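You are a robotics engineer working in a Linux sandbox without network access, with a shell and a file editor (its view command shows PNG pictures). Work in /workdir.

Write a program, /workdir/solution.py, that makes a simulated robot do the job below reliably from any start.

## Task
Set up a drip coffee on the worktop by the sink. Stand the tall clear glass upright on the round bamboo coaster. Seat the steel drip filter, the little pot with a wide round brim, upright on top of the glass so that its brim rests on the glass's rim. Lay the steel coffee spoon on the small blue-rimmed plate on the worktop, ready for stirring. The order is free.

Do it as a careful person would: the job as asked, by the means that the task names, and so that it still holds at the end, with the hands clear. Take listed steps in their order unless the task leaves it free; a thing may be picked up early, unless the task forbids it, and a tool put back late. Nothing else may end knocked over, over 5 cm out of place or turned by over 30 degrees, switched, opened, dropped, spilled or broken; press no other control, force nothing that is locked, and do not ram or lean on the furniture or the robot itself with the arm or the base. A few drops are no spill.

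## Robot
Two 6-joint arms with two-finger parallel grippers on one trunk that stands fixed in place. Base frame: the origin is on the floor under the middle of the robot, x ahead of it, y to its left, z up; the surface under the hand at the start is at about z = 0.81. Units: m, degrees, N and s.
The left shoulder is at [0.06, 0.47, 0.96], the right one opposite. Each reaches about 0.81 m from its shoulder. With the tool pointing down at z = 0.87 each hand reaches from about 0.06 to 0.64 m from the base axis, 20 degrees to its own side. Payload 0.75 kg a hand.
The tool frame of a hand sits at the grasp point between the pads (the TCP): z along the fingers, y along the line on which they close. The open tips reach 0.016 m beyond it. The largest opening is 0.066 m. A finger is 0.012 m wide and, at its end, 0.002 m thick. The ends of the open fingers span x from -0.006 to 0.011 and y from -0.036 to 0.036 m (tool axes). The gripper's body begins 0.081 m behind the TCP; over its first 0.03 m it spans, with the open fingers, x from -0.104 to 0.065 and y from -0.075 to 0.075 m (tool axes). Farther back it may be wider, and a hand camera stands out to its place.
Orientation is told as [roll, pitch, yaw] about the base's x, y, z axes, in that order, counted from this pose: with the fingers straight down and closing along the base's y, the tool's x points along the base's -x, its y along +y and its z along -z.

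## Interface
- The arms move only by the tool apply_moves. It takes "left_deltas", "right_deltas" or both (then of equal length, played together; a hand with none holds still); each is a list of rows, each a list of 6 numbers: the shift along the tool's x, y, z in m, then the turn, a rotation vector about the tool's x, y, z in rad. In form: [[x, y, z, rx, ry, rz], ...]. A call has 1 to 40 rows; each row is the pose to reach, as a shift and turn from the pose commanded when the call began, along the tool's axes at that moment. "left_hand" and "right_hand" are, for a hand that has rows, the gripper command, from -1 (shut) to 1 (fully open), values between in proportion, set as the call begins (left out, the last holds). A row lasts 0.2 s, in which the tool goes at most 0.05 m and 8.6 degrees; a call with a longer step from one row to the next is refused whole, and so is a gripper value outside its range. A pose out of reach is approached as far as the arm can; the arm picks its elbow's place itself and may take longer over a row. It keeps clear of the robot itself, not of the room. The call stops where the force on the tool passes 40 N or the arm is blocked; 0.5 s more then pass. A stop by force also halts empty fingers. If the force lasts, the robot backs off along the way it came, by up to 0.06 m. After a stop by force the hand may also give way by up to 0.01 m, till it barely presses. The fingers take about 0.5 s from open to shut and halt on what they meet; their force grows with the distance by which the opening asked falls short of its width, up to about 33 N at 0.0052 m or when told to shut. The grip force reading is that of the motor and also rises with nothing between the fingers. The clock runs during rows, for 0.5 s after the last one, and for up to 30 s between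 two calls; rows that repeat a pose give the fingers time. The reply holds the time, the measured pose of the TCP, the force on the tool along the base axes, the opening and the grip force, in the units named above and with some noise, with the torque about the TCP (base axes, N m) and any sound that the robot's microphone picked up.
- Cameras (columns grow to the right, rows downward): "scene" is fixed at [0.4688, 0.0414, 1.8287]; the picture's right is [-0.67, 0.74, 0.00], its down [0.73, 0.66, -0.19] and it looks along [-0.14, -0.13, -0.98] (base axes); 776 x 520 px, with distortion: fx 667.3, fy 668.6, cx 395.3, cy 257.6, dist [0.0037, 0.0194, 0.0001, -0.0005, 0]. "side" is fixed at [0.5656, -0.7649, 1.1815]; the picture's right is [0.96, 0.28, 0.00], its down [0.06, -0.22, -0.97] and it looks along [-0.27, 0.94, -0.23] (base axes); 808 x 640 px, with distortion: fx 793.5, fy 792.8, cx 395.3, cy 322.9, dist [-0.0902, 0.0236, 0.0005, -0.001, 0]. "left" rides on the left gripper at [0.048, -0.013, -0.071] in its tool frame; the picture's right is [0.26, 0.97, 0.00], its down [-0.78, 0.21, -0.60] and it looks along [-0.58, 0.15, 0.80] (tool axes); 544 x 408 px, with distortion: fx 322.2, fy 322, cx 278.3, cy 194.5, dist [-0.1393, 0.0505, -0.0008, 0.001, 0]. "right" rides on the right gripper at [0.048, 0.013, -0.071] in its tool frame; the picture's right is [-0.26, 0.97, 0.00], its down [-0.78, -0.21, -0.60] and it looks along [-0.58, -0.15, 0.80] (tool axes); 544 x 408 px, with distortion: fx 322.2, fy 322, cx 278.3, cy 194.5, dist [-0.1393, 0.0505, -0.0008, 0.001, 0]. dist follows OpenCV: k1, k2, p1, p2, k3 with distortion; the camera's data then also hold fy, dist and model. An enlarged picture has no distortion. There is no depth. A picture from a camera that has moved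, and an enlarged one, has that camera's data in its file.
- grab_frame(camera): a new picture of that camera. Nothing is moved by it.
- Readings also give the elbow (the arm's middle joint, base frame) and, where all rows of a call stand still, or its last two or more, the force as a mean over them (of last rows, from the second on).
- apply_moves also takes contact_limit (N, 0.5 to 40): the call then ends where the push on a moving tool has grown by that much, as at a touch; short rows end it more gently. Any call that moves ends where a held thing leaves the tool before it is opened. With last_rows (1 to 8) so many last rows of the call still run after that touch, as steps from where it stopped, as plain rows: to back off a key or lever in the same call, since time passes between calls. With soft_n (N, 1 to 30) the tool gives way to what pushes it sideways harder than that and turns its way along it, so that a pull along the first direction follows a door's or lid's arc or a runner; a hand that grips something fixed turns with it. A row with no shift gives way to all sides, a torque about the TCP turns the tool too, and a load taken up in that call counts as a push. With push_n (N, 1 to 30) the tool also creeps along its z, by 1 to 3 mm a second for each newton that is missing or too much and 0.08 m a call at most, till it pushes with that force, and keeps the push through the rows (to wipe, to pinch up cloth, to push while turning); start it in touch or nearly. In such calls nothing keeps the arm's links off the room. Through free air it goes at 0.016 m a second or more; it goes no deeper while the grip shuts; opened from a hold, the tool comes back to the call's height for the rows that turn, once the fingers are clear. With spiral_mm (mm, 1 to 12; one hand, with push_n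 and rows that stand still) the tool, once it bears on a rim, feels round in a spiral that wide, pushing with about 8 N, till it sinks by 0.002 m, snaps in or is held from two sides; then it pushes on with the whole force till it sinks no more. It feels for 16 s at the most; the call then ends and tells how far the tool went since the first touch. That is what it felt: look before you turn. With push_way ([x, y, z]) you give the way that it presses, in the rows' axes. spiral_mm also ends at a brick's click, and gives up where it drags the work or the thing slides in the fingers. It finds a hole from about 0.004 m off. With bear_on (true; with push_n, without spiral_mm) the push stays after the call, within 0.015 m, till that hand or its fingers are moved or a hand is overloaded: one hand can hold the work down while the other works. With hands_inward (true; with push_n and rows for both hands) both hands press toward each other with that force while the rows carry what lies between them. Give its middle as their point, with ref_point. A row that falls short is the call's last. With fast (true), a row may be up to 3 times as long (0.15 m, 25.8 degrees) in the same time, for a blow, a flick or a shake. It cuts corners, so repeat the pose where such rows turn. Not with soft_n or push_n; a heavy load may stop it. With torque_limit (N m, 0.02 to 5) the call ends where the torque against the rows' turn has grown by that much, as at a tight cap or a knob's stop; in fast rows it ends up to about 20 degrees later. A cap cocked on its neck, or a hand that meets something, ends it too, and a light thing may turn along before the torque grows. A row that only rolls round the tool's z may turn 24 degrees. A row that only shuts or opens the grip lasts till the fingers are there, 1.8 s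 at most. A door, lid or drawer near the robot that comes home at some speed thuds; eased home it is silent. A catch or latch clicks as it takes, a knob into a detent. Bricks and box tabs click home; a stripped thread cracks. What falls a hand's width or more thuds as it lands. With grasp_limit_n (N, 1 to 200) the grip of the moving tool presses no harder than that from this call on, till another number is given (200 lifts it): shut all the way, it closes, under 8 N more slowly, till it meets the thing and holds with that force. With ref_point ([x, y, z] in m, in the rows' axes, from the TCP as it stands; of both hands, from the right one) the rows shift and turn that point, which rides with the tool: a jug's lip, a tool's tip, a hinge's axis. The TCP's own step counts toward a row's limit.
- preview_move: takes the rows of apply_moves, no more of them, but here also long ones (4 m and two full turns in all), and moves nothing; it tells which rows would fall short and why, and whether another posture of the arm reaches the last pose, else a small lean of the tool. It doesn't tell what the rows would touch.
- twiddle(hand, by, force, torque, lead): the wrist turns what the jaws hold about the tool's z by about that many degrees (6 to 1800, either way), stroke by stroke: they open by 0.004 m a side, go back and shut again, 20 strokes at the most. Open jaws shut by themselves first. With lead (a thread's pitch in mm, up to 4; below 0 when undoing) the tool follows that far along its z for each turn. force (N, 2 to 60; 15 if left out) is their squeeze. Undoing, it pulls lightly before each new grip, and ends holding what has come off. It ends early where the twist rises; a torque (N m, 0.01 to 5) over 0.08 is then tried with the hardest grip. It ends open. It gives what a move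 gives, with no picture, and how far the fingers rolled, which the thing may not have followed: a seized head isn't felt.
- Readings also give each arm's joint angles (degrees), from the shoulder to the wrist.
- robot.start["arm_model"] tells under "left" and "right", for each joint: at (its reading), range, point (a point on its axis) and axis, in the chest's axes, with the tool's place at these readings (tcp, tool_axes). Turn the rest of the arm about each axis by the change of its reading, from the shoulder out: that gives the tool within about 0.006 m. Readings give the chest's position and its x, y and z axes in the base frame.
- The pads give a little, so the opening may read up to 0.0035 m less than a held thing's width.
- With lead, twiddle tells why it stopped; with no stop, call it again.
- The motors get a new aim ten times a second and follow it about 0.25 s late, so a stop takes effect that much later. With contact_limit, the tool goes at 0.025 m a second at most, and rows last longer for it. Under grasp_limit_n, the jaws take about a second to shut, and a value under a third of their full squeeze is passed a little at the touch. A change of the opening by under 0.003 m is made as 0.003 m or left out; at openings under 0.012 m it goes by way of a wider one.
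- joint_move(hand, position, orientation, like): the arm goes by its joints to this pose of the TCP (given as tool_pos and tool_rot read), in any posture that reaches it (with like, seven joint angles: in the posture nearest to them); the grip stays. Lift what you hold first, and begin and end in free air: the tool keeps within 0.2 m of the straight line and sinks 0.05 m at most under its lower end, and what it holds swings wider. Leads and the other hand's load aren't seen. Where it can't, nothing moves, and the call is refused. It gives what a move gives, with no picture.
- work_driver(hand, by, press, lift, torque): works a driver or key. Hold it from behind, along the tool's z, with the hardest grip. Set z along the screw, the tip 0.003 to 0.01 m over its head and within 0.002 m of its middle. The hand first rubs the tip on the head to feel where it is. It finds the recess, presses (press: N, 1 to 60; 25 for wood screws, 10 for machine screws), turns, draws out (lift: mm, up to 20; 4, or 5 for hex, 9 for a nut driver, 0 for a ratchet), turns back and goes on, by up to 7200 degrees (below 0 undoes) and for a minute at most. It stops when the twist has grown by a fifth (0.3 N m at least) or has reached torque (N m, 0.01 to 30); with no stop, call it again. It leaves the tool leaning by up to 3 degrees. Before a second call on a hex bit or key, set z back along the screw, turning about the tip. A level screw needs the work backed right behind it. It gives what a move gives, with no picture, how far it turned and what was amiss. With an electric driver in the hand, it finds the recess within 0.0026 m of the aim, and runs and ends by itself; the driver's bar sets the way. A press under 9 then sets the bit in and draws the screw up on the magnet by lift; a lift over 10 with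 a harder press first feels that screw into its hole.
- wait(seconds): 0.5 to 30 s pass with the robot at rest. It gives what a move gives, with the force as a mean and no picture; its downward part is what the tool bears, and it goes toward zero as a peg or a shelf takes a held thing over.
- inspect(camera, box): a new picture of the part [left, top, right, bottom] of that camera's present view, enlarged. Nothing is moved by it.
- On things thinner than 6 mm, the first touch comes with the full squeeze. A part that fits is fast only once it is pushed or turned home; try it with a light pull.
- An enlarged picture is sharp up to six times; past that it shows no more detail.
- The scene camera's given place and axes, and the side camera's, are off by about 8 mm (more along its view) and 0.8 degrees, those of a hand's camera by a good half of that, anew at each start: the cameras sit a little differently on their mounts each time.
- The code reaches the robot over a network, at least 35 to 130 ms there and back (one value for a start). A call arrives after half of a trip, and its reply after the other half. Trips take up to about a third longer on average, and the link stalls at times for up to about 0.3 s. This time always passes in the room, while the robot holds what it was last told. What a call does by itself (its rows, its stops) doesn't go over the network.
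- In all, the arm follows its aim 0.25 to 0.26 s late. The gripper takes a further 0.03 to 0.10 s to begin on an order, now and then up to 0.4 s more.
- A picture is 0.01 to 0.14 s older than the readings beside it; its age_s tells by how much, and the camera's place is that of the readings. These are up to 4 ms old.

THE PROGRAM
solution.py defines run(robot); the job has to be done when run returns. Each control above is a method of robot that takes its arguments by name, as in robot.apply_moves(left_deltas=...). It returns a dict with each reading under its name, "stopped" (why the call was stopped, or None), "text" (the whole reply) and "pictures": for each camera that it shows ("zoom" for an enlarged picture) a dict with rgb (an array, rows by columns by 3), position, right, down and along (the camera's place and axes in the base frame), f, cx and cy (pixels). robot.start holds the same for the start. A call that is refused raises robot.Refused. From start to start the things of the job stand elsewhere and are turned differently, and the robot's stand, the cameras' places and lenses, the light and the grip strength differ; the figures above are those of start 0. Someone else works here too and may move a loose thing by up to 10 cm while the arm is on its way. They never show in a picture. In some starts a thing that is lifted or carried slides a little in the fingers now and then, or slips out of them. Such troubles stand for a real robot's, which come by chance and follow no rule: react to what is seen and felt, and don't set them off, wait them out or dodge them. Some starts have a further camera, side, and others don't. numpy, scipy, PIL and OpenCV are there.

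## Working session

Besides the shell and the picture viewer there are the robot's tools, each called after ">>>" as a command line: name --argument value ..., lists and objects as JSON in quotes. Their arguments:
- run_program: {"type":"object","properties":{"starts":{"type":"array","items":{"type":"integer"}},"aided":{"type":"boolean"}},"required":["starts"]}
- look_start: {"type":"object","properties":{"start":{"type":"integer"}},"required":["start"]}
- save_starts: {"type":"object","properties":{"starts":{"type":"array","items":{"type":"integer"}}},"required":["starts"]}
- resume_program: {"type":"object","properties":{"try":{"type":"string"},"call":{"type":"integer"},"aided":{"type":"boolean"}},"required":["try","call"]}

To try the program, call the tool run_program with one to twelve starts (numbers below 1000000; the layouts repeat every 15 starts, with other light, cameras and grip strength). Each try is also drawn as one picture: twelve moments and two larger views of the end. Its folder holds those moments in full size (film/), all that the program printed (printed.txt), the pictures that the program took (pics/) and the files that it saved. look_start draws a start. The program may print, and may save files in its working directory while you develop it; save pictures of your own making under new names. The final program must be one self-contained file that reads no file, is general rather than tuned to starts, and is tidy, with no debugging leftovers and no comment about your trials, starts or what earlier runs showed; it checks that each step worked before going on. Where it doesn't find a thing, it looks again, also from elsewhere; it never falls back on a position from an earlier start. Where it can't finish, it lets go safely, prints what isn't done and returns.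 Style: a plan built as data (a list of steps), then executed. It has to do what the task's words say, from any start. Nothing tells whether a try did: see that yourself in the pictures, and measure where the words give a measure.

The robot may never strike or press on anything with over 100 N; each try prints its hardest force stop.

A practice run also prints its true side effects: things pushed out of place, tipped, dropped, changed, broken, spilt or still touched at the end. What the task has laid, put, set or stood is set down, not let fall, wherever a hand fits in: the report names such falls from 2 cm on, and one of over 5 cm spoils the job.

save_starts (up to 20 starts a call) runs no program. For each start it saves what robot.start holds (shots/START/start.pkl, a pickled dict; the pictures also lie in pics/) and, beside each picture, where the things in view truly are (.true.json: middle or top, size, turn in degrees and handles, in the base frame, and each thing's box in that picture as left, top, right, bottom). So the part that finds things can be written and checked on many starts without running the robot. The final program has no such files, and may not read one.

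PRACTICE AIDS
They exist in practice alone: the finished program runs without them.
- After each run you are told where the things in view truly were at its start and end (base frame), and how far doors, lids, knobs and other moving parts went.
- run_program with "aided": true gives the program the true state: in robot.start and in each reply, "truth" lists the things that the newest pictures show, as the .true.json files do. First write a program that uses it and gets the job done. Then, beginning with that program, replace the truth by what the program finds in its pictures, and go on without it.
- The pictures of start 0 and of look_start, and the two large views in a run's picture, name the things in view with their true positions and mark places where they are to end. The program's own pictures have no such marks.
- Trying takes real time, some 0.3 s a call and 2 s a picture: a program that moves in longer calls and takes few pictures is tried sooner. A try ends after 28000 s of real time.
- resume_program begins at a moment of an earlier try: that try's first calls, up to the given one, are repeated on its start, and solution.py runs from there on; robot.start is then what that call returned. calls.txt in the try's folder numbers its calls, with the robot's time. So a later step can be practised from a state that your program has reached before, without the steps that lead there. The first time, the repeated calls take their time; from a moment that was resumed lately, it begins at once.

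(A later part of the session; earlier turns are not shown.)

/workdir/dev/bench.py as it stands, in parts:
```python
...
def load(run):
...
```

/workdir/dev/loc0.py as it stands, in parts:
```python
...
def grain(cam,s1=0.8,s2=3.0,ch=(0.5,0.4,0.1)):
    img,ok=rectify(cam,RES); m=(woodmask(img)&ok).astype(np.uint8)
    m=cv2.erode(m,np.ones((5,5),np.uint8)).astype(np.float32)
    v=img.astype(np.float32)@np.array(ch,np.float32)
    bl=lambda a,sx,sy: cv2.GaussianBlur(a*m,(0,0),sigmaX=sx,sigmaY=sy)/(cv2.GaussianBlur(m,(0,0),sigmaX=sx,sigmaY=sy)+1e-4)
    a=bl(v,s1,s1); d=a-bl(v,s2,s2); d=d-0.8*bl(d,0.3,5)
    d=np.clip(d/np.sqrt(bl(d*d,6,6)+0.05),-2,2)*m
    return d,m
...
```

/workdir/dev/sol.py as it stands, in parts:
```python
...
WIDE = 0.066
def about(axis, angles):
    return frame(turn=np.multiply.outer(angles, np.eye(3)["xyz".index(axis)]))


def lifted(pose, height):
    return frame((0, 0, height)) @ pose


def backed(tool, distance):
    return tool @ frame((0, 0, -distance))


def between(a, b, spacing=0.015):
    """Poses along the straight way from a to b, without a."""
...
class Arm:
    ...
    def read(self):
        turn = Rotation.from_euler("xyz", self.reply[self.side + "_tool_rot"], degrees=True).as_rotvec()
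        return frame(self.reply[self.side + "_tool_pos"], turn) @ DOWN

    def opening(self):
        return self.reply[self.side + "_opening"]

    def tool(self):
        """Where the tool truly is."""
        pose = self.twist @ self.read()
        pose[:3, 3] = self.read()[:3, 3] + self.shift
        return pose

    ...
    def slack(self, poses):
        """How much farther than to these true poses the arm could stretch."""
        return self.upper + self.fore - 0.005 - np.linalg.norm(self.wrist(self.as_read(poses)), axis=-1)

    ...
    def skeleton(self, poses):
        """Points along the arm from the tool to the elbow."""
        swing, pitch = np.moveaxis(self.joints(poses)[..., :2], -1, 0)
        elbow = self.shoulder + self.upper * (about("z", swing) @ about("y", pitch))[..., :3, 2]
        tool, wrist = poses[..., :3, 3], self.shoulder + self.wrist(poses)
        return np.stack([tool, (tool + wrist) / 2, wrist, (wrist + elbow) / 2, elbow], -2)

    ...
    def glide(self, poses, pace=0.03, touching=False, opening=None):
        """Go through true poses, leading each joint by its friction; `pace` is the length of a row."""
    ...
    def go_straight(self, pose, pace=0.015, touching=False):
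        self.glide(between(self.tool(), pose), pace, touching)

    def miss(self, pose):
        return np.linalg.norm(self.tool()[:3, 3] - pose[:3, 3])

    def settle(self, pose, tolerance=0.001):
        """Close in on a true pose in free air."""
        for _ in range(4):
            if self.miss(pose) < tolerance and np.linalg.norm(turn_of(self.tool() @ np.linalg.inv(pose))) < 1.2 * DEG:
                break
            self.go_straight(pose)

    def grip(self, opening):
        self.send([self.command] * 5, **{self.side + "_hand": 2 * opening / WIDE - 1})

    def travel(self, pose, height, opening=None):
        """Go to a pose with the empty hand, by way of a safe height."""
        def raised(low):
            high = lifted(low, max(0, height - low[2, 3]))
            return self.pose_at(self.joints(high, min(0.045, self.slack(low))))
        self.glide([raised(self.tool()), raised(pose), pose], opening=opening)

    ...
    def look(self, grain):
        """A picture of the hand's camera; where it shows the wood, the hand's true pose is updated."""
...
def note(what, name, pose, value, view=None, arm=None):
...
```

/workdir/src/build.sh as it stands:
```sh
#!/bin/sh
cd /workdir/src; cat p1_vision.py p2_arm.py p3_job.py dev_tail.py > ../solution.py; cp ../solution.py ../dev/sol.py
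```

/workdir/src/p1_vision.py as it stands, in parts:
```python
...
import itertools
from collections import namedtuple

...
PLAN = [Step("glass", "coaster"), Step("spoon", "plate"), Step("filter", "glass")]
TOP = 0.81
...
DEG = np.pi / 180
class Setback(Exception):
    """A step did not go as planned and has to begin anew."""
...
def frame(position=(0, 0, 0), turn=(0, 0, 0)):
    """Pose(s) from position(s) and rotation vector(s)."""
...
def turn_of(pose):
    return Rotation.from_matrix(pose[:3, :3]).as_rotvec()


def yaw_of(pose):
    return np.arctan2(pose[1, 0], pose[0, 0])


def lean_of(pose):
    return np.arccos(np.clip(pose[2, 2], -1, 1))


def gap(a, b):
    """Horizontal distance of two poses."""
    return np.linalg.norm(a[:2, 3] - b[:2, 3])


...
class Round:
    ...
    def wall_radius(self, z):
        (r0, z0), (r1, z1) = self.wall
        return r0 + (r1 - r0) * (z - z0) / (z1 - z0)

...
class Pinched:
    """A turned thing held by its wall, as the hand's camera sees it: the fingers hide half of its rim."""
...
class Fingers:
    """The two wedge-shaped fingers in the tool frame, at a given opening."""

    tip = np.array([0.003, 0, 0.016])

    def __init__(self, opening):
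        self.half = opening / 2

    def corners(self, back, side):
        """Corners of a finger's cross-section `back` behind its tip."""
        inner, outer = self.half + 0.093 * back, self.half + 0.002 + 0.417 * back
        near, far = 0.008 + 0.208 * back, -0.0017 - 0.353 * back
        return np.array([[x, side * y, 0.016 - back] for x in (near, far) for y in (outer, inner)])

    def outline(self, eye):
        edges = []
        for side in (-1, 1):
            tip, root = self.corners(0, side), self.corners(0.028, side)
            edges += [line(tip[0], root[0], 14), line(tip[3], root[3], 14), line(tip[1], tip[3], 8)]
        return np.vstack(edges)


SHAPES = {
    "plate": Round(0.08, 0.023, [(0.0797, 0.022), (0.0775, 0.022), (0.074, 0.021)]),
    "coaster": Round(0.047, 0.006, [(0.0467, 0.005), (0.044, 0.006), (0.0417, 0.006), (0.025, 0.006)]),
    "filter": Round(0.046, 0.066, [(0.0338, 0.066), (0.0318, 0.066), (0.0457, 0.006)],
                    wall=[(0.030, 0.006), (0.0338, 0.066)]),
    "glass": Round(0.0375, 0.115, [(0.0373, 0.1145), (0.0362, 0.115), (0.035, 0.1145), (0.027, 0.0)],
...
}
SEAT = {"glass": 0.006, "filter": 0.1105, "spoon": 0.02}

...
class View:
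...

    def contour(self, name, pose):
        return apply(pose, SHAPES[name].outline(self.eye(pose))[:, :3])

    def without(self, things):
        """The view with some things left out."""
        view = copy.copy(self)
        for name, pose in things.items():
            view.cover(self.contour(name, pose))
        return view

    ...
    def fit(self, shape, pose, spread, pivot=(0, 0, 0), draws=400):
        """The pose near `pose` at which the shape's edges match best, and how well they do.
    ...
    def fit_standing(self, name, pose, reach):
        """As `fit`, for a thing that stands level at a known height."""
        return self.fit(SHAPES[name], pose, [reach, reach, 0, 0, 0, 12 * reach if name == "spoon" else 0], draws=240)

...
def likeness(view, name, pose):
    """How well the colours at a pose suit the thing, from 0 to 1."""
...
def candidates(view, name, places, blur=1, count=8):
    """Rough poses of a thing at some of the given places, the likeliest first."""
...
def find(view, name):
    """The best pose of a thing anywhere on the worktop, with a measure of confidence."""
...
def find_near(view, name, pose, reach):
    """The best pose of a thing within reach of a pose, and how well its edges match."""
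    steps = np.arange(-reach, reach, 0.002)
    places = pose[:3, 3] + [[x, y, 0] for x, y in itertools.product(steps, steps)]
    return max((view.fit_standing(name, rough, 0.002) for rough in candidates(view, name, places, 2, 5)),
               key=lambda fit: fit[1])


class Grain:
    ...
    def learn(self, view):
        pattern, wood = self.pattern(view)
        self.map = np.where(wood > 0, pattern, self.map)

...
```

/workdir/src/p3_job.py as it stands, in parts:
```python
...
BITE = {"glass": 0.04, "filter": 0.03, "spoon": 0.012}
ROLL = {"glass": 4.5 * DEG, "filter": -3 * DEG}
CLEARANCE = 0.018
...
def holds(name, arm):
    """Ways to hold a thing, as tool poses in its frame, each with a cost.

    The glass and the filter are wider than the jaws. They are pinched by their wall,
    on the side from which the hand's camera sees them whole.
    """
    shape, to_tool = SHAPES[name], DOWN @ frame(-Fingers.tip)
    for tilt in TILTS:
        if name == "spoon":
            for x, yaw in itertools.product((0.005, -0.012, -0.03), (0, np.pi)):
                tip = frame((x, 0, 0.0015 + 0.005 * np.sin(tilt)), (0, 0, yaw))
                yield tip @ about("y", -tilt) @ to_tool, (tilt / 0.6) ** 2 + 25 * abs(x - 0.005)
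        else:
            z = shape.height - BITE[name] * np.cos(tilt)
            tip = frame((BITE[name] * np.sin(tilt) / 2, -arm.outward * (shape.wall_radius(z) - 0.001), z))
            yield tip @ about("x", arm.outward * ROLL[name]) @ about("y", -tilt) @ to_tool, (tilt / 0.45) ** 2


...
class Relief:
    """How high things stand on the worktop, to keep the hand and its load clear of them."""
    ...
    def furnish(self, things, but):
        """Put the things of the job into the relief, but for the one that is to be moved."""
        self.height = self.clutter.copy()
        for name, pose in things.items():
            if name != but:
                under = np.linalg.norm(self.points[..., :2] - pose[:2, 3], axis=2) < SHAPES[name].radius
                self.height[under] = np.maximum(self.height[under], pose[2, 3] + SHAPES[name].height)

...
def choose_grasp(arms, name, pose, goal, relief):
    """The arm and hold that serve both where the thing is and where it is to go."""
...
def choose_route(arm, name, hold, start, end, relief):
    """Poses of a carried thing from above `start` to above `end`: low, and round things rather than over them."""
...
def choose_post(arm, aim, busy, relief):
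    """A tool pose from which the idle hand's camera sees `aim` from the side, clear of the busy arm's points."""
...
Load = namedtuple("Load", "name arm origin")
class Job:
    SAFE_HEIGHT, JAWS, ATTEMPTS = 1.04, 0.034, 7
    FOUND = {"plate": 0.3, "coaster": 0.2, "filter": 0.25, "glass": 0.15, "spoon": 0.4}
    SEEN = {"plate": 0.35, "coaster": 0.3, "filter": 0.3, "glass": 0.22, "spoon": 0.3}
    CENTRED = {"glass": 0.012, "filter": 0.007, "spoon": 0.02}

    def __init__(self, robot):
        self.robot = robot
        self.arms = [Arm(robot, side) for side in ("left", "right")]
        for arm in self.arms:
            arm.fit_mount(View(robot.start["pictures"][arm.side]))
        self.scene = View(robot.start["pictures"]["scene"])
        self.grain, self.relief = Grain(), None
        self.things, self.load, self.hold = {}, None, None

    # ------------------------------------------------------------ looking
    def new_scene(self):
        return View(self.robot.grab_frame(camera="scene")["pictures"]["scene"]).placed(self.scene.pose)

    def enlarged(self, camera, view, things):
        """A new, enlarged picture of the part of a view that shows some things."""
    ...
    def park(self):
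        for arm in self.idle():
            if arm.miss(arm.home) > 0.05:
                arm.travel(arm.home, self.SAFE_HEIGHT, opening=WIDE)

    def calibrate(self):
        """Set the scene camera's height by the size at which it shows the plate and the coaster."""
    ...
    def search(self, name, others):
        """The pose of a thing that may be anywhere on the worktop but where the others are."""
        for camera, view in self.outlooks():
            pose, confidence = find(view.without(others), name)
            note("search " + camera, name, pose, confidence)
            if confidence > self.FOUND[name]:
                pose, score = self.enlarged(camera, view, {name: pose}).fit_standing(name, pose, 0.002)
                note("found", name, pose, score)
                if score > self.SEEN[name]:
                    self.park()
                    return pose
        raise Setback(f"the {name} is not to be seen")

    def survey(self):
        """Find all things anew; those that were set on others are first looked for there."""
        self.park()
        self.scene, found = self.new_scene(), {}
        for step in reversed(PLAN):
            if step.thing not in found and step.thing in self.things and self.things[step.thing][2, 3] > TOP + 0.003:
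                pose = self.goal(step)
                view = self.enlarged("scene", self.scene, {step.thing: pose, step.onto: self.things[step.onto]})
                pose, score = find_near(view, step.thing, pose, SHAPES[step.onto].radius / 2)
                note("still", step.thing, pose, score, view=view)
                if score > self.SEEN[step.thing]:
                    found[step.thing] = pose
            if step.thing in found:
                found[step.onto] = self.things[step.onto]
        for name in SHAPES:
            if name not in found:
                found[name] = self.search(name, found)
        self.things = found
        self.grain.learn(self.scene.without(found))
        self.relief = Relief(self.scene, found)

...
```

View /workdir/v/a.png

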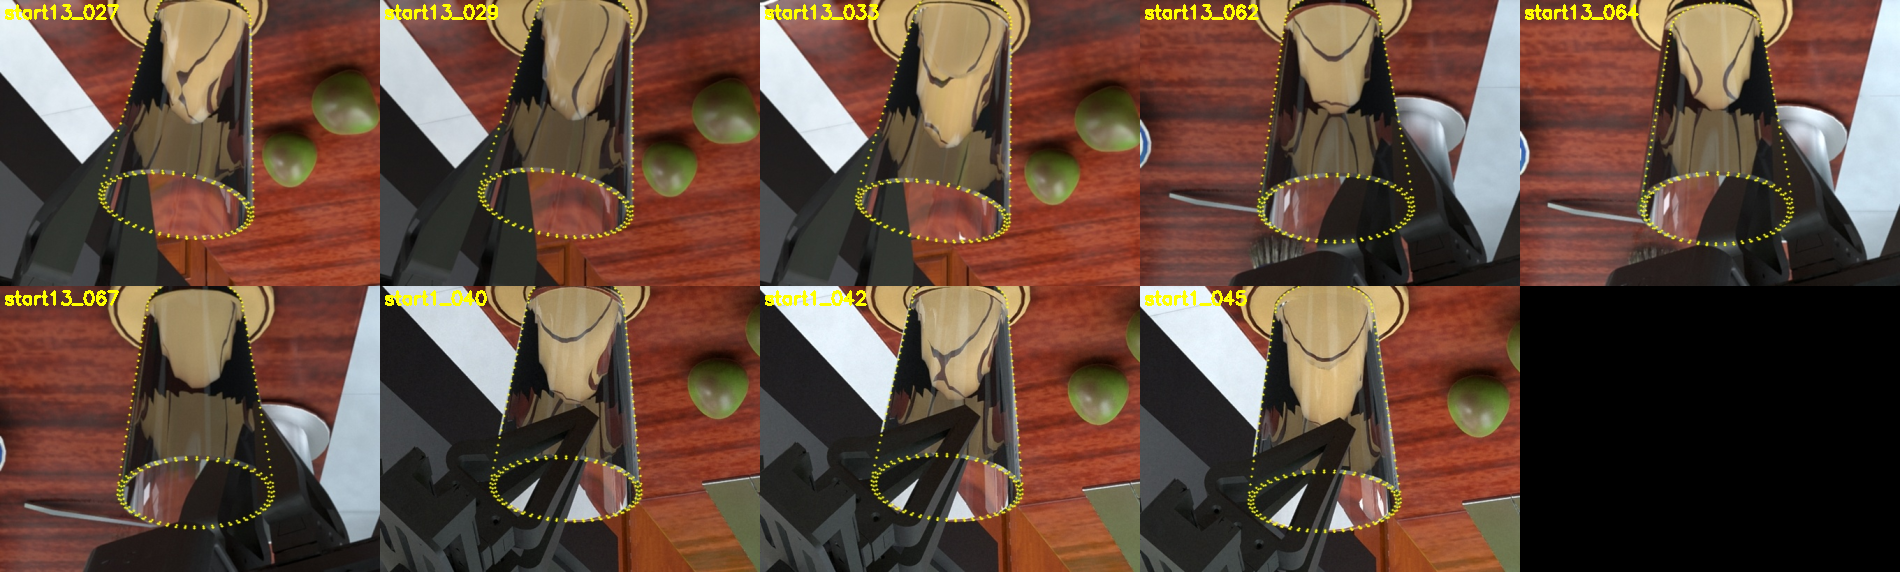

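```bash
cd /workdir; cp src/p3_job.py src/p3_job_009.py.txt; python3 - <<'E'
s=open('src/p1_vision.py').read()
s=s.replace('"filter": 0.1105','"filter": 0.111')
s=s.replace('''    tip = np.array([0.003, 0, 0.016])

''','''    tip = np.array([0.003, 0, 0.016])
    NEAR, FAR = 11.7 * DEG, 19.4 * DEG

''')
s=s.replace("near, far = 0.008 + 0.208 * back, -0.0017 - 0.353 * back","near, far = 0.008 + np.tan(self.NEAR) * back, -0.0017 - np.tan(self.FAR) * back")
open('src/p1_vision.py','w').write(s)

s=open('src/p3_job.py').read()
s=s.replace('''            z = shape.height - BITE[name] * np.cos(tilt)
            tip = frame((BITE[name] * np.sin(tilt) / 2, -arm.outward * (shape.wall_radius(z) - 0.001), z))
            yield tip @ about("x", arm.outward * ROLL[name]) @ about("y", -tilt) @ to_tool, (tilt / 0.45) ** 2
''','''            behind, ahead = np.tan(Fingers.NEAR + tilt), max(np.tan(Fingers.FAR - tilt), 0)
            depth = min(BITE[name] * np.cos(tilt), 0.8 * shape.wall_radius(shape.height) / (behind + ahead))
            z = shape.height - depth
            tip = frame((depth * (behind - ahead) / 2, -arm.outward * (shape.wall_radius(z) - 0.001), z))
            yield tip @ about("x", arm.outward * ROLL[name]) @ about("y", -tilt) @ to_tool, (tilt / 0.4) ** 2
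''')
s=s.replace('''    The glass and the filter are wider than the jaws. They are pinched by their wall,
    on the side from which the hand's camera sees them whole.
''','''    The glass and the filter are wider than the jaws. They are pinched by their wall, on the side
    from which the hand's camera sees them whole, and so deep that the flat fingers still fit its curve.
''')
a=s.index('    def survey(self):')
s=s[:a]+'''    def resting(self, step):
        """The pose of a step's thing if it still lies where it was set, else None."""
        name, pose = step.thing, self.goal(step)
        view = self.enlarged("scene", self.scene, {name: pose, step.onto: self.things[step.onto]})
        pose, score = find_near(view, name, pose, SHAPES[step.onto].radius / 2)
        if name == "filter":
            pose, score = view.fit(SHAPES[name], pose, [0.002, 0.002, 0, 0.03, 0.03, 0])
        note("still", name, pose, score, view=view)
        return pose if score > self.SEEN[name] else None

    def survey(self, plan):
        """Find all things anew; those that were set on others are first looked for there."""
        self.park()
        self.scene, found = self.new_scene(), {}
        for step in reversed(plan):
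            if step.thing not in found and step.thing in self.laid:
                pose = self.resting(step)
                if pose is None:
                    self.laid.remove(step.thing)
                else:
                    found[step.thing] = pose
            if step.thing in found:
                found[step.onto] = self.things[step.onto]
        for name in SHAPES:
            pose = None if name in found else self.search(name, found)
            if pose is not None:
                found[name] = pose
        self.things = found
        self.laid &= set(found)
        self.grain.learn(self.scene.without(found))
        self.relief = Relief(self.scene, found)

    def goal(self, step):
        return frame(self.things[step.onto][:3, 3] + [0, 0, SEAT[step.thing]])

    def is_done(self, step):
        if step.thing not in self.laid or step.onto not in self.things:
            return False
        pose = self.things[step.thing]
        return gap(pose, self.goal(step)) < self.CENTRED[step.thing] and lean_of(pose) < 2.5 * DEG

    def watch(self, name, expected, tolerance):
        """The pose of a standing thing as the watching hand sees it; it must be about as expected."""
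        view = self.enlarged(self.watcher.side, self.sight, {name: expected})
        if self.load:
            view = view.without({self.load.name: self.held()})
        pose, score = view.fit_standing(name, expected, tolerance / 4)
        note("confirm", name, pose, score, view=view, arm=self.watcher)
        if score < self.SEEN[name] or gap(pose, expected) > tolerance:
            raise Setback(f"the {name} is not where it was seen")
        return pose

    def watch_load(self):
        """The pose of the held thing as the watching hand sees it, or None."""
        name = self.load.name
        view = self.enlarged(self.watcher.side, self.sight, {name: self.held()})
        swings = [(0, 0)] + [(x, y) for x in (-0.07, 0.07) for y in (-0.07, 0.07) if name == "glass"]
        spread = [0.003, 0.003, 0.003, 0.04, 0.04, 0] if name == "glass" else [0.002, 0.002, 0.001, 0.01, 0.01, 0]
        fits = [view.fit(SHAPES[name], self.swung((x, y, 0)), spread, self.pinch(), draws=600) for x, y in swings]
        pose, score = max(fits, key=lambda fit: fit[1])
        note("watch held", name, pose, score, view=view)
        return pose if score > self.SEEN[name] else None

    # ------------------------------------------------------------ handling

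    def pick(self, name, grasp):
        arm, pose = grasp.arm, grasp.pick
        arm.travel(backed(pose @ grasp.hold, BITE[name] + 0.05), self.SAFE_HEIGHT, opening=self.JAWS)
        for distance in (BITE[name] + 0.015, 0):
            view = arm.look(self.grain)
            pose, score = view.fit_standing(name, pose, 0.003)
            note("pick sees", name, pose, score, view=view, arm=arm)
            if score < self.SEEN[name]:
                raise Setback(f"the {name} is not where it was seen")
            if distance:
                arm.settle(backed(pose @ grasp.hold, distance), 0.003)
        if name == "spoon":
            arm.settle(backed(pose @ grasp.hold, 0.005), 0.002)
            arm.go_straight(pose @ grasp.hold, 0.006, touching=True)
        else:
            arm.go_straight(pose @ grasp.hold, 0.008)
            arm.settle(pose @ grasp.hold, 0.0025)
        note("at grasp", name, arm.tool() @ np.linalg.inv(grasp.hold), arm.miss(pose @ grasp.hold))
        self.load, self.hold = Load(name, arm, pose), grasp.hold
        arm.grip(0)
        note("shut", name, arm.tool() @ np.linalg.inv(grasp.hold), arm.opening())
        arm.go_straight(lifted(pose, CLEARANCE) @ grasp.hold, 0.008)
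        self.check_hold()
        if self.held()[2, 3] < pose[2, 3] + 0.004:
            raise Setback(f"the {name} has not come up with the hand")

    def held(self):
        return self.load.arm.tool() @ np.linalg.inv(self.hold)

    def pinch(self):
        """Where the fingers are, in the frame of the held thing."""
        return self.hold[:3, 3]

    def swung(self, turn):
        """The pose of the held thing if it had swung in the fingers."""
        return self.held() @ frame(self.pinch(), turn) @ frame(-self.pinch())

    def check_hold(self, upward=None):
        """See in the hand's camera how the thing sits in the fingers now; its axis may be known."""
        name, arm, _ = self.load
        if arm.opening() < self.EMPTY:
            raise Setback(f"the {name} is not in the fingers")
        view, guess = arm.look(self.grain), self.held()
        if name == "spoon":
            fits = [view.fit(SHAPES[name], guess, [0.004, 0.0005, 0.002, 0, 0.08, 0.02], self.pinch(), draws=600)]
        else:
            view, spread, fits = view.uncovered(), [0.0015, 0.001, 0.003, 0.04, 0.06, 0], []
            if upward is not None:
                guess, spread[3:5] = self.swung(np.cross([0, 0, 1], upward @ guess[:3, :3])), [0.005, 0.005]
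            for slide in np.arange(0, BITE[name], 0.007):
                pose, score = view.fit(Pinched(SHAPES[name]), guess @ frame((0, 0, -slide)), spread,
                                       self.pinch() + [0, 0, slide], draws=600)
                fits.append((pose, score - 0.02 * (slide > 0)))
        pose, score = max(fits, key=lambda fit: fit[1])
        note("held", name, pose, np.r_[score, arm.opening(), (np.linalg.inv(self.held()) @ pose)[2, 3], turn_of(np.linalg.inv(self.held()) @ pose) / DEG], view=view, arm=arm)
        self.hold = np.linalg.inv(pose if score > self.SEEN[name] else guess) @ arm.tool()

    def carry(self, place):
        """Take the load to just above a place, with a look at it every hand's width."""
        name, arm, _ = self.load
        route = choose_route(arm, name, self.hold, self.held(), place, self.relief)
        note("route", name, route[15], np.round(route[::3, 2, 3] - TOP, 3))
        length = np.linalg.norm(np.diff(route[:, :3, 3], axis=0), axis=1).sum()
        for leg in np.array_split(route, int(length / 0.14) + 1):
            arm.glide(between(arm.tool(), leg[0] @ self.hold) + list(leg[1:] @ self.hold), 0.018)
            self.check_hold()

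    def align(self, step, place, target):
        """Bring the load just over its place, by what both hands' cameras see; returns the refined place.

        `target` is the pose of the thing under it as the watching hand sees it.
        """
        arm = self.load.arm
        for above in (0.013, 0.009):
            arm.settle(lifted(place, above) @ self.hold, 0.002)
            seen = self.watch_load()
            self.check_hold(seen[:3, 2] if seen is not None and step.thing == "glass" else None)
            if seen is not None:
                error = (seen[:3, 3] - target[:3, 3]) - (self.held()[:3, 3] - self.things[step.onto][:3, 3])
                place = frame(self.goal(step)[:3, 3] - 0.5 * error * [1, 1, 0], (0, 0, yaw_of(place)))
        return place

    def lower(self, place):
        """Lower the load till it bears on what is under it."""
        name, arm, _ = self.load
        if gap(self.held(), place) > 0.0015:
            arm.settle(lifted(place, 0.008) @ self.hold, 0.0015)
        for depth in (0.001, 0.004):
            arm.go_straight(lifted(place, -depth) @ self.hold, 0.005, touching=True)
            note("down", name, self.held(), depth)
            if self.held()[2, 3] < place[2, 3] + 0.0015:
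                break

    def release(self):
        name, arm, _ = self.load
        arm.grip(self.JAWS)
        self.load = None
        arm.go_straight(backed(arm.tool(), BITE[name] + 0.03), 0.012)

    def put_back(self):
        """Set the load down where it was taken from."""
        name, arm, origin = self.load
        if arm.opening() > self.EMPTY:
            self.check_hold()
            if gap(self.held(), origin) > 0.015:
                self.carry(origin)
            self.lower(frame((*self.held()[:2, 3], origin[2, 3]), (0, 0, yaw_of(self.held()))))
        self.release()

    def perform(self, step):
        name = step.thing
        self.relief.furnish(self.things, but=name)
        grasp = choose_grasp(self.arms, name, self.things[name], self.goal(step), self.relief)
        arm, self.watcher, place = grasp.arm, self.arms[grasp.arm is self.arms[0]], grasp.place
        note("grasp " + arm.side, name, grasp.pick, np.round([yaw_of(grasp.pick) / DEG, yaw_of(grasp.place) / DEG, 180 - lean_of(grasp.hold) / DEG, grasp.hold[1, 3], arm.slack(grasp.pick @ grasp.hold), arm.slack(grasp.place @ grasp.hold)], 3))
        route = choose_route(arm, name, grasp.hold, grasp.pick, place, self.relief) @ grasp.hold
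        busy = arm.skeleton(np.concatenate([route, lifted(route[[0, -1]], 0.12)]))
        post = choose_post(self.watcher, place[:3, 3] + [0, 0, 0.02], busy, self.relief)
        self.watcher.travel(post, self.SAFE_HEIGHT, opening=WIDE)
        self.sight = self.watcher.look(self.grain)
        target = self.watch(step.onto, self.things[step.onto], 0.018)
        self.pick(name, grasp)
        self.watch(step.onto, target, 0.005)
        self.carry(place)
        self.watch(step.onto, target, 0.005)
        self.lower(self.align(step, place, target))
        self.laid.add(name)
        self.release()

    def next_step(self, plan):
        """Of the steps that are open and can be begun, the one that has been tried least."""
        open_steps = [step for step in plan if not self.is_done(step)]
        ready = [step for step in open_steps if step.thing in self.things and step.onto in self.things
                 and step.onto not in [other.thing for other in open_steps]]
        return min(ready, key=lambda step: self.tries[step] // 2, default=None)

    def execute(self, plan):
        self.calibrate()
        for _ in range(self.ATTEMPTS):
            try:
                if self.load:
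                    self.put_back()
                self.survey(plan)
                step = self.next_step(plan)
                if step is None:
                    break
                self.tries[step] += 1
                self.perform(step)
            except (Setback, self.robot.Refused) as setback:
                print("Setback:", setback)
        for step in plan:
            print(f"{step.thing} on the {step.onto}:", "done" if self.is_done(step) else "NOT done")


def run(robot):
    Job(robot).execute(PLAN)
'''
s=s.replace('''        raise Setback(f"the {name} is not to be seen")
''','''        print(f"The {name} is not to be seen.")
        return None
''')
s=s.replace('''    SAFE_HEIGHT, JAWS, ATTEMPTS = 1.04, 0.034, 7''','''    SAFE_HEIGHT, JAWS, EMPTY, ATTEMPTS = 1.04, 0.034, 0.0008, 9''')
s=s.replace('''"filter": 0.007, "spoon": 0.02}''','''"filter": 0.007, "spoon": 0.03}''')
s=s.replace('''        self.things, self.load, self.hold = {}, None, None
''','''        self.things, self.laid, self.tries = {}, set(), Counter()
        self.load = self.hold = self.watcher = self.sight = None
''')
open('src/p3_job.py','w').write(s)
s=open('src/p1_vision.py').read()
s=s.replace("from collections import namedtuple","from collections import Counter, namedtuple")
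s=s.replace('''    def contour(self, name, pose):''','''    def uncovered(self):
        view = copy.copy(self)
        view.clear, view.edge_maps = np.ones_like(self.clear), {}
        return view

    def contour(self, name, pose):''')
open('src/p1_vision.py','w').write(s)
E
sh src/build.sh; cd dev; cat t_find.py; cat t_plan.py
```

```text
import sys,time; sys.path.insert(0,'../src')
from p1_vision import *; from data import *
from multiprocessing import Pool
def one(i):
    cv2.setNumThreads(1)
    s=start(i); t=truth(i); v=View(s['pictures']['scene']); out={}
    for n in SHAPES:
        t0=time.time(); res=[]
        for r in candidates(v,n,TOP):
            p,sc=v.fit_standing(n,r,0.003); res.append((sc*likeness(v,n,p),sc,p))
        res.sort(key=lambda r:-r[0]); p=res[0][2]
        sec=max([r[0] for r in res if gap(r[2],p)>0.03]+[0])
        out[n]=(p[:2,3]-t[n]['centre'][:2],res[0][0],res[0][1],sec,time.time()-t0,(np.degrees(yaw_of(p))-t[n]['yaw']+180)%360-180,p)
    return out
if __name__=='__main__':
    R=Pool(2).map(one,range(60)); pickle.dump(R,open('find.pkl','wb'))
    for n in SHAPES:
        ok=[np.linalg.norm(r[n][0]-np.median([x[0] for x in r.values()],0))<0.012 and (n!='spoon' or abs(r[n][5])<5) for r in R]
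        good=[r[n] for r,o in zip(R,ok) if o]
        print(n,'conf min/med %.2f %.2f'%(min(g[1] for g in good),np.median([g[1] for g in good])),'edge min %.2f'%min(g[2] for g in good),'second max %.2f'%max(g[3] for g in good),'t %.1f'%np.mean([g[4] for g in good]))
        print('   bad',[(i,round(float(r[n][1]),2),round(float(r[n][5]))) for i,(r,o) in enumerate(zip(R,ok)) if not o])
        print('   low',sorted([(round(float(r[n][1]),2),i) for i,(r,o) in enumerate(zip(R,ok)) if o])[:6])
from sol import *; from data import *; import time
class Rb:
    def __init__(s,st): s.start=st
for i in range(15):
    t0=time.time(); j=Job(Rb(start(i))); t=truth(i); t1=time.time()
    j.things={n:frame([*t[n]['centre'][:2],TOP],[0,0,t[n]['yaw']*DEG]) for n in t}; o=[]
    # use pictures in which no arm hides the worktop where there is one
    rel=Relief(j.scene,{n:p for n,p in j.things.items()})
    rel.clutter[rel.points[...,0]<0.65]=TOP
    for f in glob.glob(f'/workdir/shots/{i}/pics/*.true.json'):
        for x in json.load(open(f))['things']:
            if 'lime' in x['name']: rel.clutter[np.linalg.norm(rel.points[...,:2]-x['centre'][:2],axis=2)<0.022]=TOP+0.042
    rel.edge=0.26
    for st in PLAN:
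        rel.furnish(j.things,st.thing); gr=choose_grasp(j.arms,st.thing,j.things[st.thing],j.goal(st),rel)
        arm=gr.arm; other=j.arms[arm is j.arms[0]]
        ro=choose_route(arm,st.thing,gr.hold,gr.pick,gr.place,rel); route=ro@gr.hold
        busy=arm.skeleton(np.concatenate([route,lifted(route[[0,-1]],0.12)]))
        post=choose_post(other,gr.place[:3,3]+[0,0,0.02],busy,rel)
        apart=np.linalg.norm(other.skeleton(post)[:,None]-busy.reshape(-1,3),axis=-1).min()
        j.things[st.thing]=gr.place
        o.append(f"{st.thing} {gr.arm.side[0]} t{180-lean_of(gr.hold)/DEG:.0f} y{yaw_of(gr.pick@gr.hold@DOWN)/DEG:.0f}>{yaw_of(gr.place@gr.hold@DOWN)/DEG:.0f} s{arm.slack(route).min()*1000:.0f} c{rel.crowding(gr.pick@gr.hold):.0f},{rel.crowding(gr.place@gr.hold):.0f} h{(ro[:,2,3].max()-TOP)*1000:.0f} L{np.linalg.norm(np.diff(ro[:,:2,3],axis=0),axis=1).sum()*100:.0f} post d{gap(post@other.mount,gr.place)*100:.0f} a{apart*100:.0f} s{other.slack(post)*1000:.0f}")
    print(i,' | '.join(o),'%.1fs'%(time.time()-t1))
```

```bash
cd /workdir/dev; python3 - <<'E'
s=open('t_find.py').read()
s=s.replace("for r in candidates(v,n,TOP):\n            p,sc=v.fit_standing(n,r,0.003); res.append((sc*likeness(v,n,p),sc,p))","p,cf=find(v,n); res.append((cf,cf/max(likeness(v,n,p),1e-6),p))")
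s=s.replace("sec=max([r[0] for r in res if gap(r[2],p)>0.03]+[0])","sec=find(v.without({n:p}),n)[1]")
open('t_find.py','w').write(s)
E
time python3 t_find.py; python3 t_plan.py | cut -c1-260
```

```text
plate conf min/med 0.22 0.73 edge min 0.48 second max 0.18 t 1.1
   bad []
   low [(0.22, 51), (0.64, 8), (0.64, 22), (0.67, 32), (0.68, 21), (0.68, 25)]
coaster conf min/med 0.31 0.59 edge min 0.41 second max 0.09 t 1.3
   bad []
   low [(0.31, 16), (0.32, 41), (0.38, 22), (0.39, 26), (0.53, 44), (0.54, 8)]
filter conf min/med 0.47 0.67 edge min 0.47 second max 0.44 t 1.2
   bad []
   low [(0.47, 33), (0.51, 2), (0.58, 19), (0.61, 59), (0.62, 4), (0.62, 39)]
glass conf min/med 0.35 0.49 edge min 0.35 second max 0.49 t 1.4
   bad [(43, 0.35, 42), (59, 0.36, -56)]
   low [(0.35, 21), (0.36, 28), (0.36, 29), (0.4, 3), (0.41, 8), (0.41, 31)]
spoon conf min/med 0.44 0.78 edge min 0.53 second max 0.52 t 1.0
   bad [(2, 0.27, -105), (12, 0.31, 146)]
   low [(0.44, 6), (0.48, 53), (0.53, 25), (0.55, 47), (0.64, 22), (0.69, 41)]
0 glass r t20 y62>72 s68 c0,0 h24 L28 post d36 a28 s121 | spoon l t30 y-32>-50 s53 c0,2 h41 L23 post d32 a27 s148 | filter r t15 y39>59 s40 c0,0 h139 L18 post d48 a27 s156 0.6s
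1 glass r t30 y53>73 s69 c0,0 h24 L32 post d36 a26 s117 | spoon l t20 y-2>-40 s63 c0,0 h41 L15 post d36 a28 s111 | filter r t25 y69>59 s58 c0,0 h139 L18 post d44 a27 s140 0.6s
2 glass r t35 y53>73 s59 c0,0 h24 L26 post d36 a29 s144 | spoon l t20 y6>-30 s87 c0,0 h41 L23 post d36 a29 s99 | filter l t25 y-49>-69 s69 c0,0 h139 L24 post d36 a27 s168 0.6s
3 glass r t4 y40>60 s93 c0,0 h24 L19 post d36 a28 s175 | spoon l t35 y-77>-40 s61 c0,2 h41 L23 post d32 a27 s91 | filter r t35 y68>38 s56 c0,0 h139 L22 post d44 a28 s97 0.6s
4 glass r t20 y72>52 s65 c0,0 h24 L28 post d40 a29 s237 | spoon l t20 y-58>-40 s64 c0,0 h41 L27 post d32 a27 s105 | filter r t25 y49>59 s48 c0,0 h139 L18 post d44 a27 s171 0.6s
5 glass r t30 y63>63 s57 c0,0 h24 L22 post d36 a26 s153 | spoon l t35 y37>-40 s45 c0,2 h41 L24 post d36 a29 s101 | filter r t30 y68>48 s50 c0,0 h139 L19 post d44 a27 s150 0.4s
6 glass r t20 y72>72 s65 c0,0 h24 L27 post d36 a29 s65 | spoon l t10 y-106>-100 s78 c0,0 h41 L22 post d40 a32 s70 | filter l t25 y-59>-69 s59 c0,0 h139 L21 post d36 a28 s144 0.4s
7 glass r t25 y72>72 s67 c0,0 h24 L30 post d36 a28 s124 | spoon l t35 y72>-40 s43 c0,2 h41 L30 post d32 a27 s109 | filter r t6 y70>50 s62 c0,0 h139 L21 post d44 a28 s82 0.4s
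8 glass r t16 y71>61 s72 c0,0 h24 L24 post d36 a27 s158 | spoon l t25 y-36>-40 s30 c0,2 h41 L25 post d32 a27 s90 | filter r t15 y59>49 s73 c0,0 h139 L19 post d48 a28 s105 0.5s
9 glass r t11 y91>71 s67 c0,0 h60 L22 post d36 a27 s233 | spoon l t20 y-130>-30 s59 c0,0 h41 L31 post d36 a28 s83 | filter l t25 y-49>-69 s73 c0,0 h139 L21 post d36 a27 s114 0.4s
10 glass r t20 y72>62 s69 c0,0 h24 L23 post d36 a27 s99 | spoon l t35 y180>-50 s56 c0,2 h41 L22 post d36 a30 s149 | filter r t20 y49>59 s58 c0,0 h139 L19 post d48 a30 s146 0.4s
11 glass r t7 y80>60 s71 c0,0 h24 L26 post d36 a28 s92 | spoon l t30 y-5>-60 s48 c2,2 h41 L18 post d32 a28 s142 | filter r t20 y69>49 s55 c0,0 h139 L20 post d40 a28 s86 0.4s
12 glass r t35 y73>73 s53 c0,0 h24 L25 post d36 a27 s144 | spoon l t15 y-60>-30 s70 c0,0 h41 L29 post d40 a32 s95 | filter l t25 y-49>-79 s66 c0,0 h139 L19 post d36 a28 s136 0.4s
13 glass r t45 y64>54 s56 c0,0 h24 L25 post d36 a28 s91 | spoon l t20 y-12>-40 s91 c0,0 h41 L20 post d40 a33 s82 | filter l t10 y-49>-59 s75 c0,0 h139 L17 post d36 a27 s75 0.4s
14 glass r t40 y64>54 s60 c0,0 h24 L24 post d36 a28 s108 | spoon l t15 y-85>-60 s74 c2,0 h41 L19 post d48 a27 s70 | filter l t15 y-39>-59 s86 c0,0 h139 L22 post d36 a27 s106 0.4s
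real	3m10.902s
user	5m48.460s
sys	0m9.638s
```

```bash
cd /workdir; sh src/build.sh; python3 -c "import ast;ast.parse(open('solution.py').read())"
```

```text
(no output)
```

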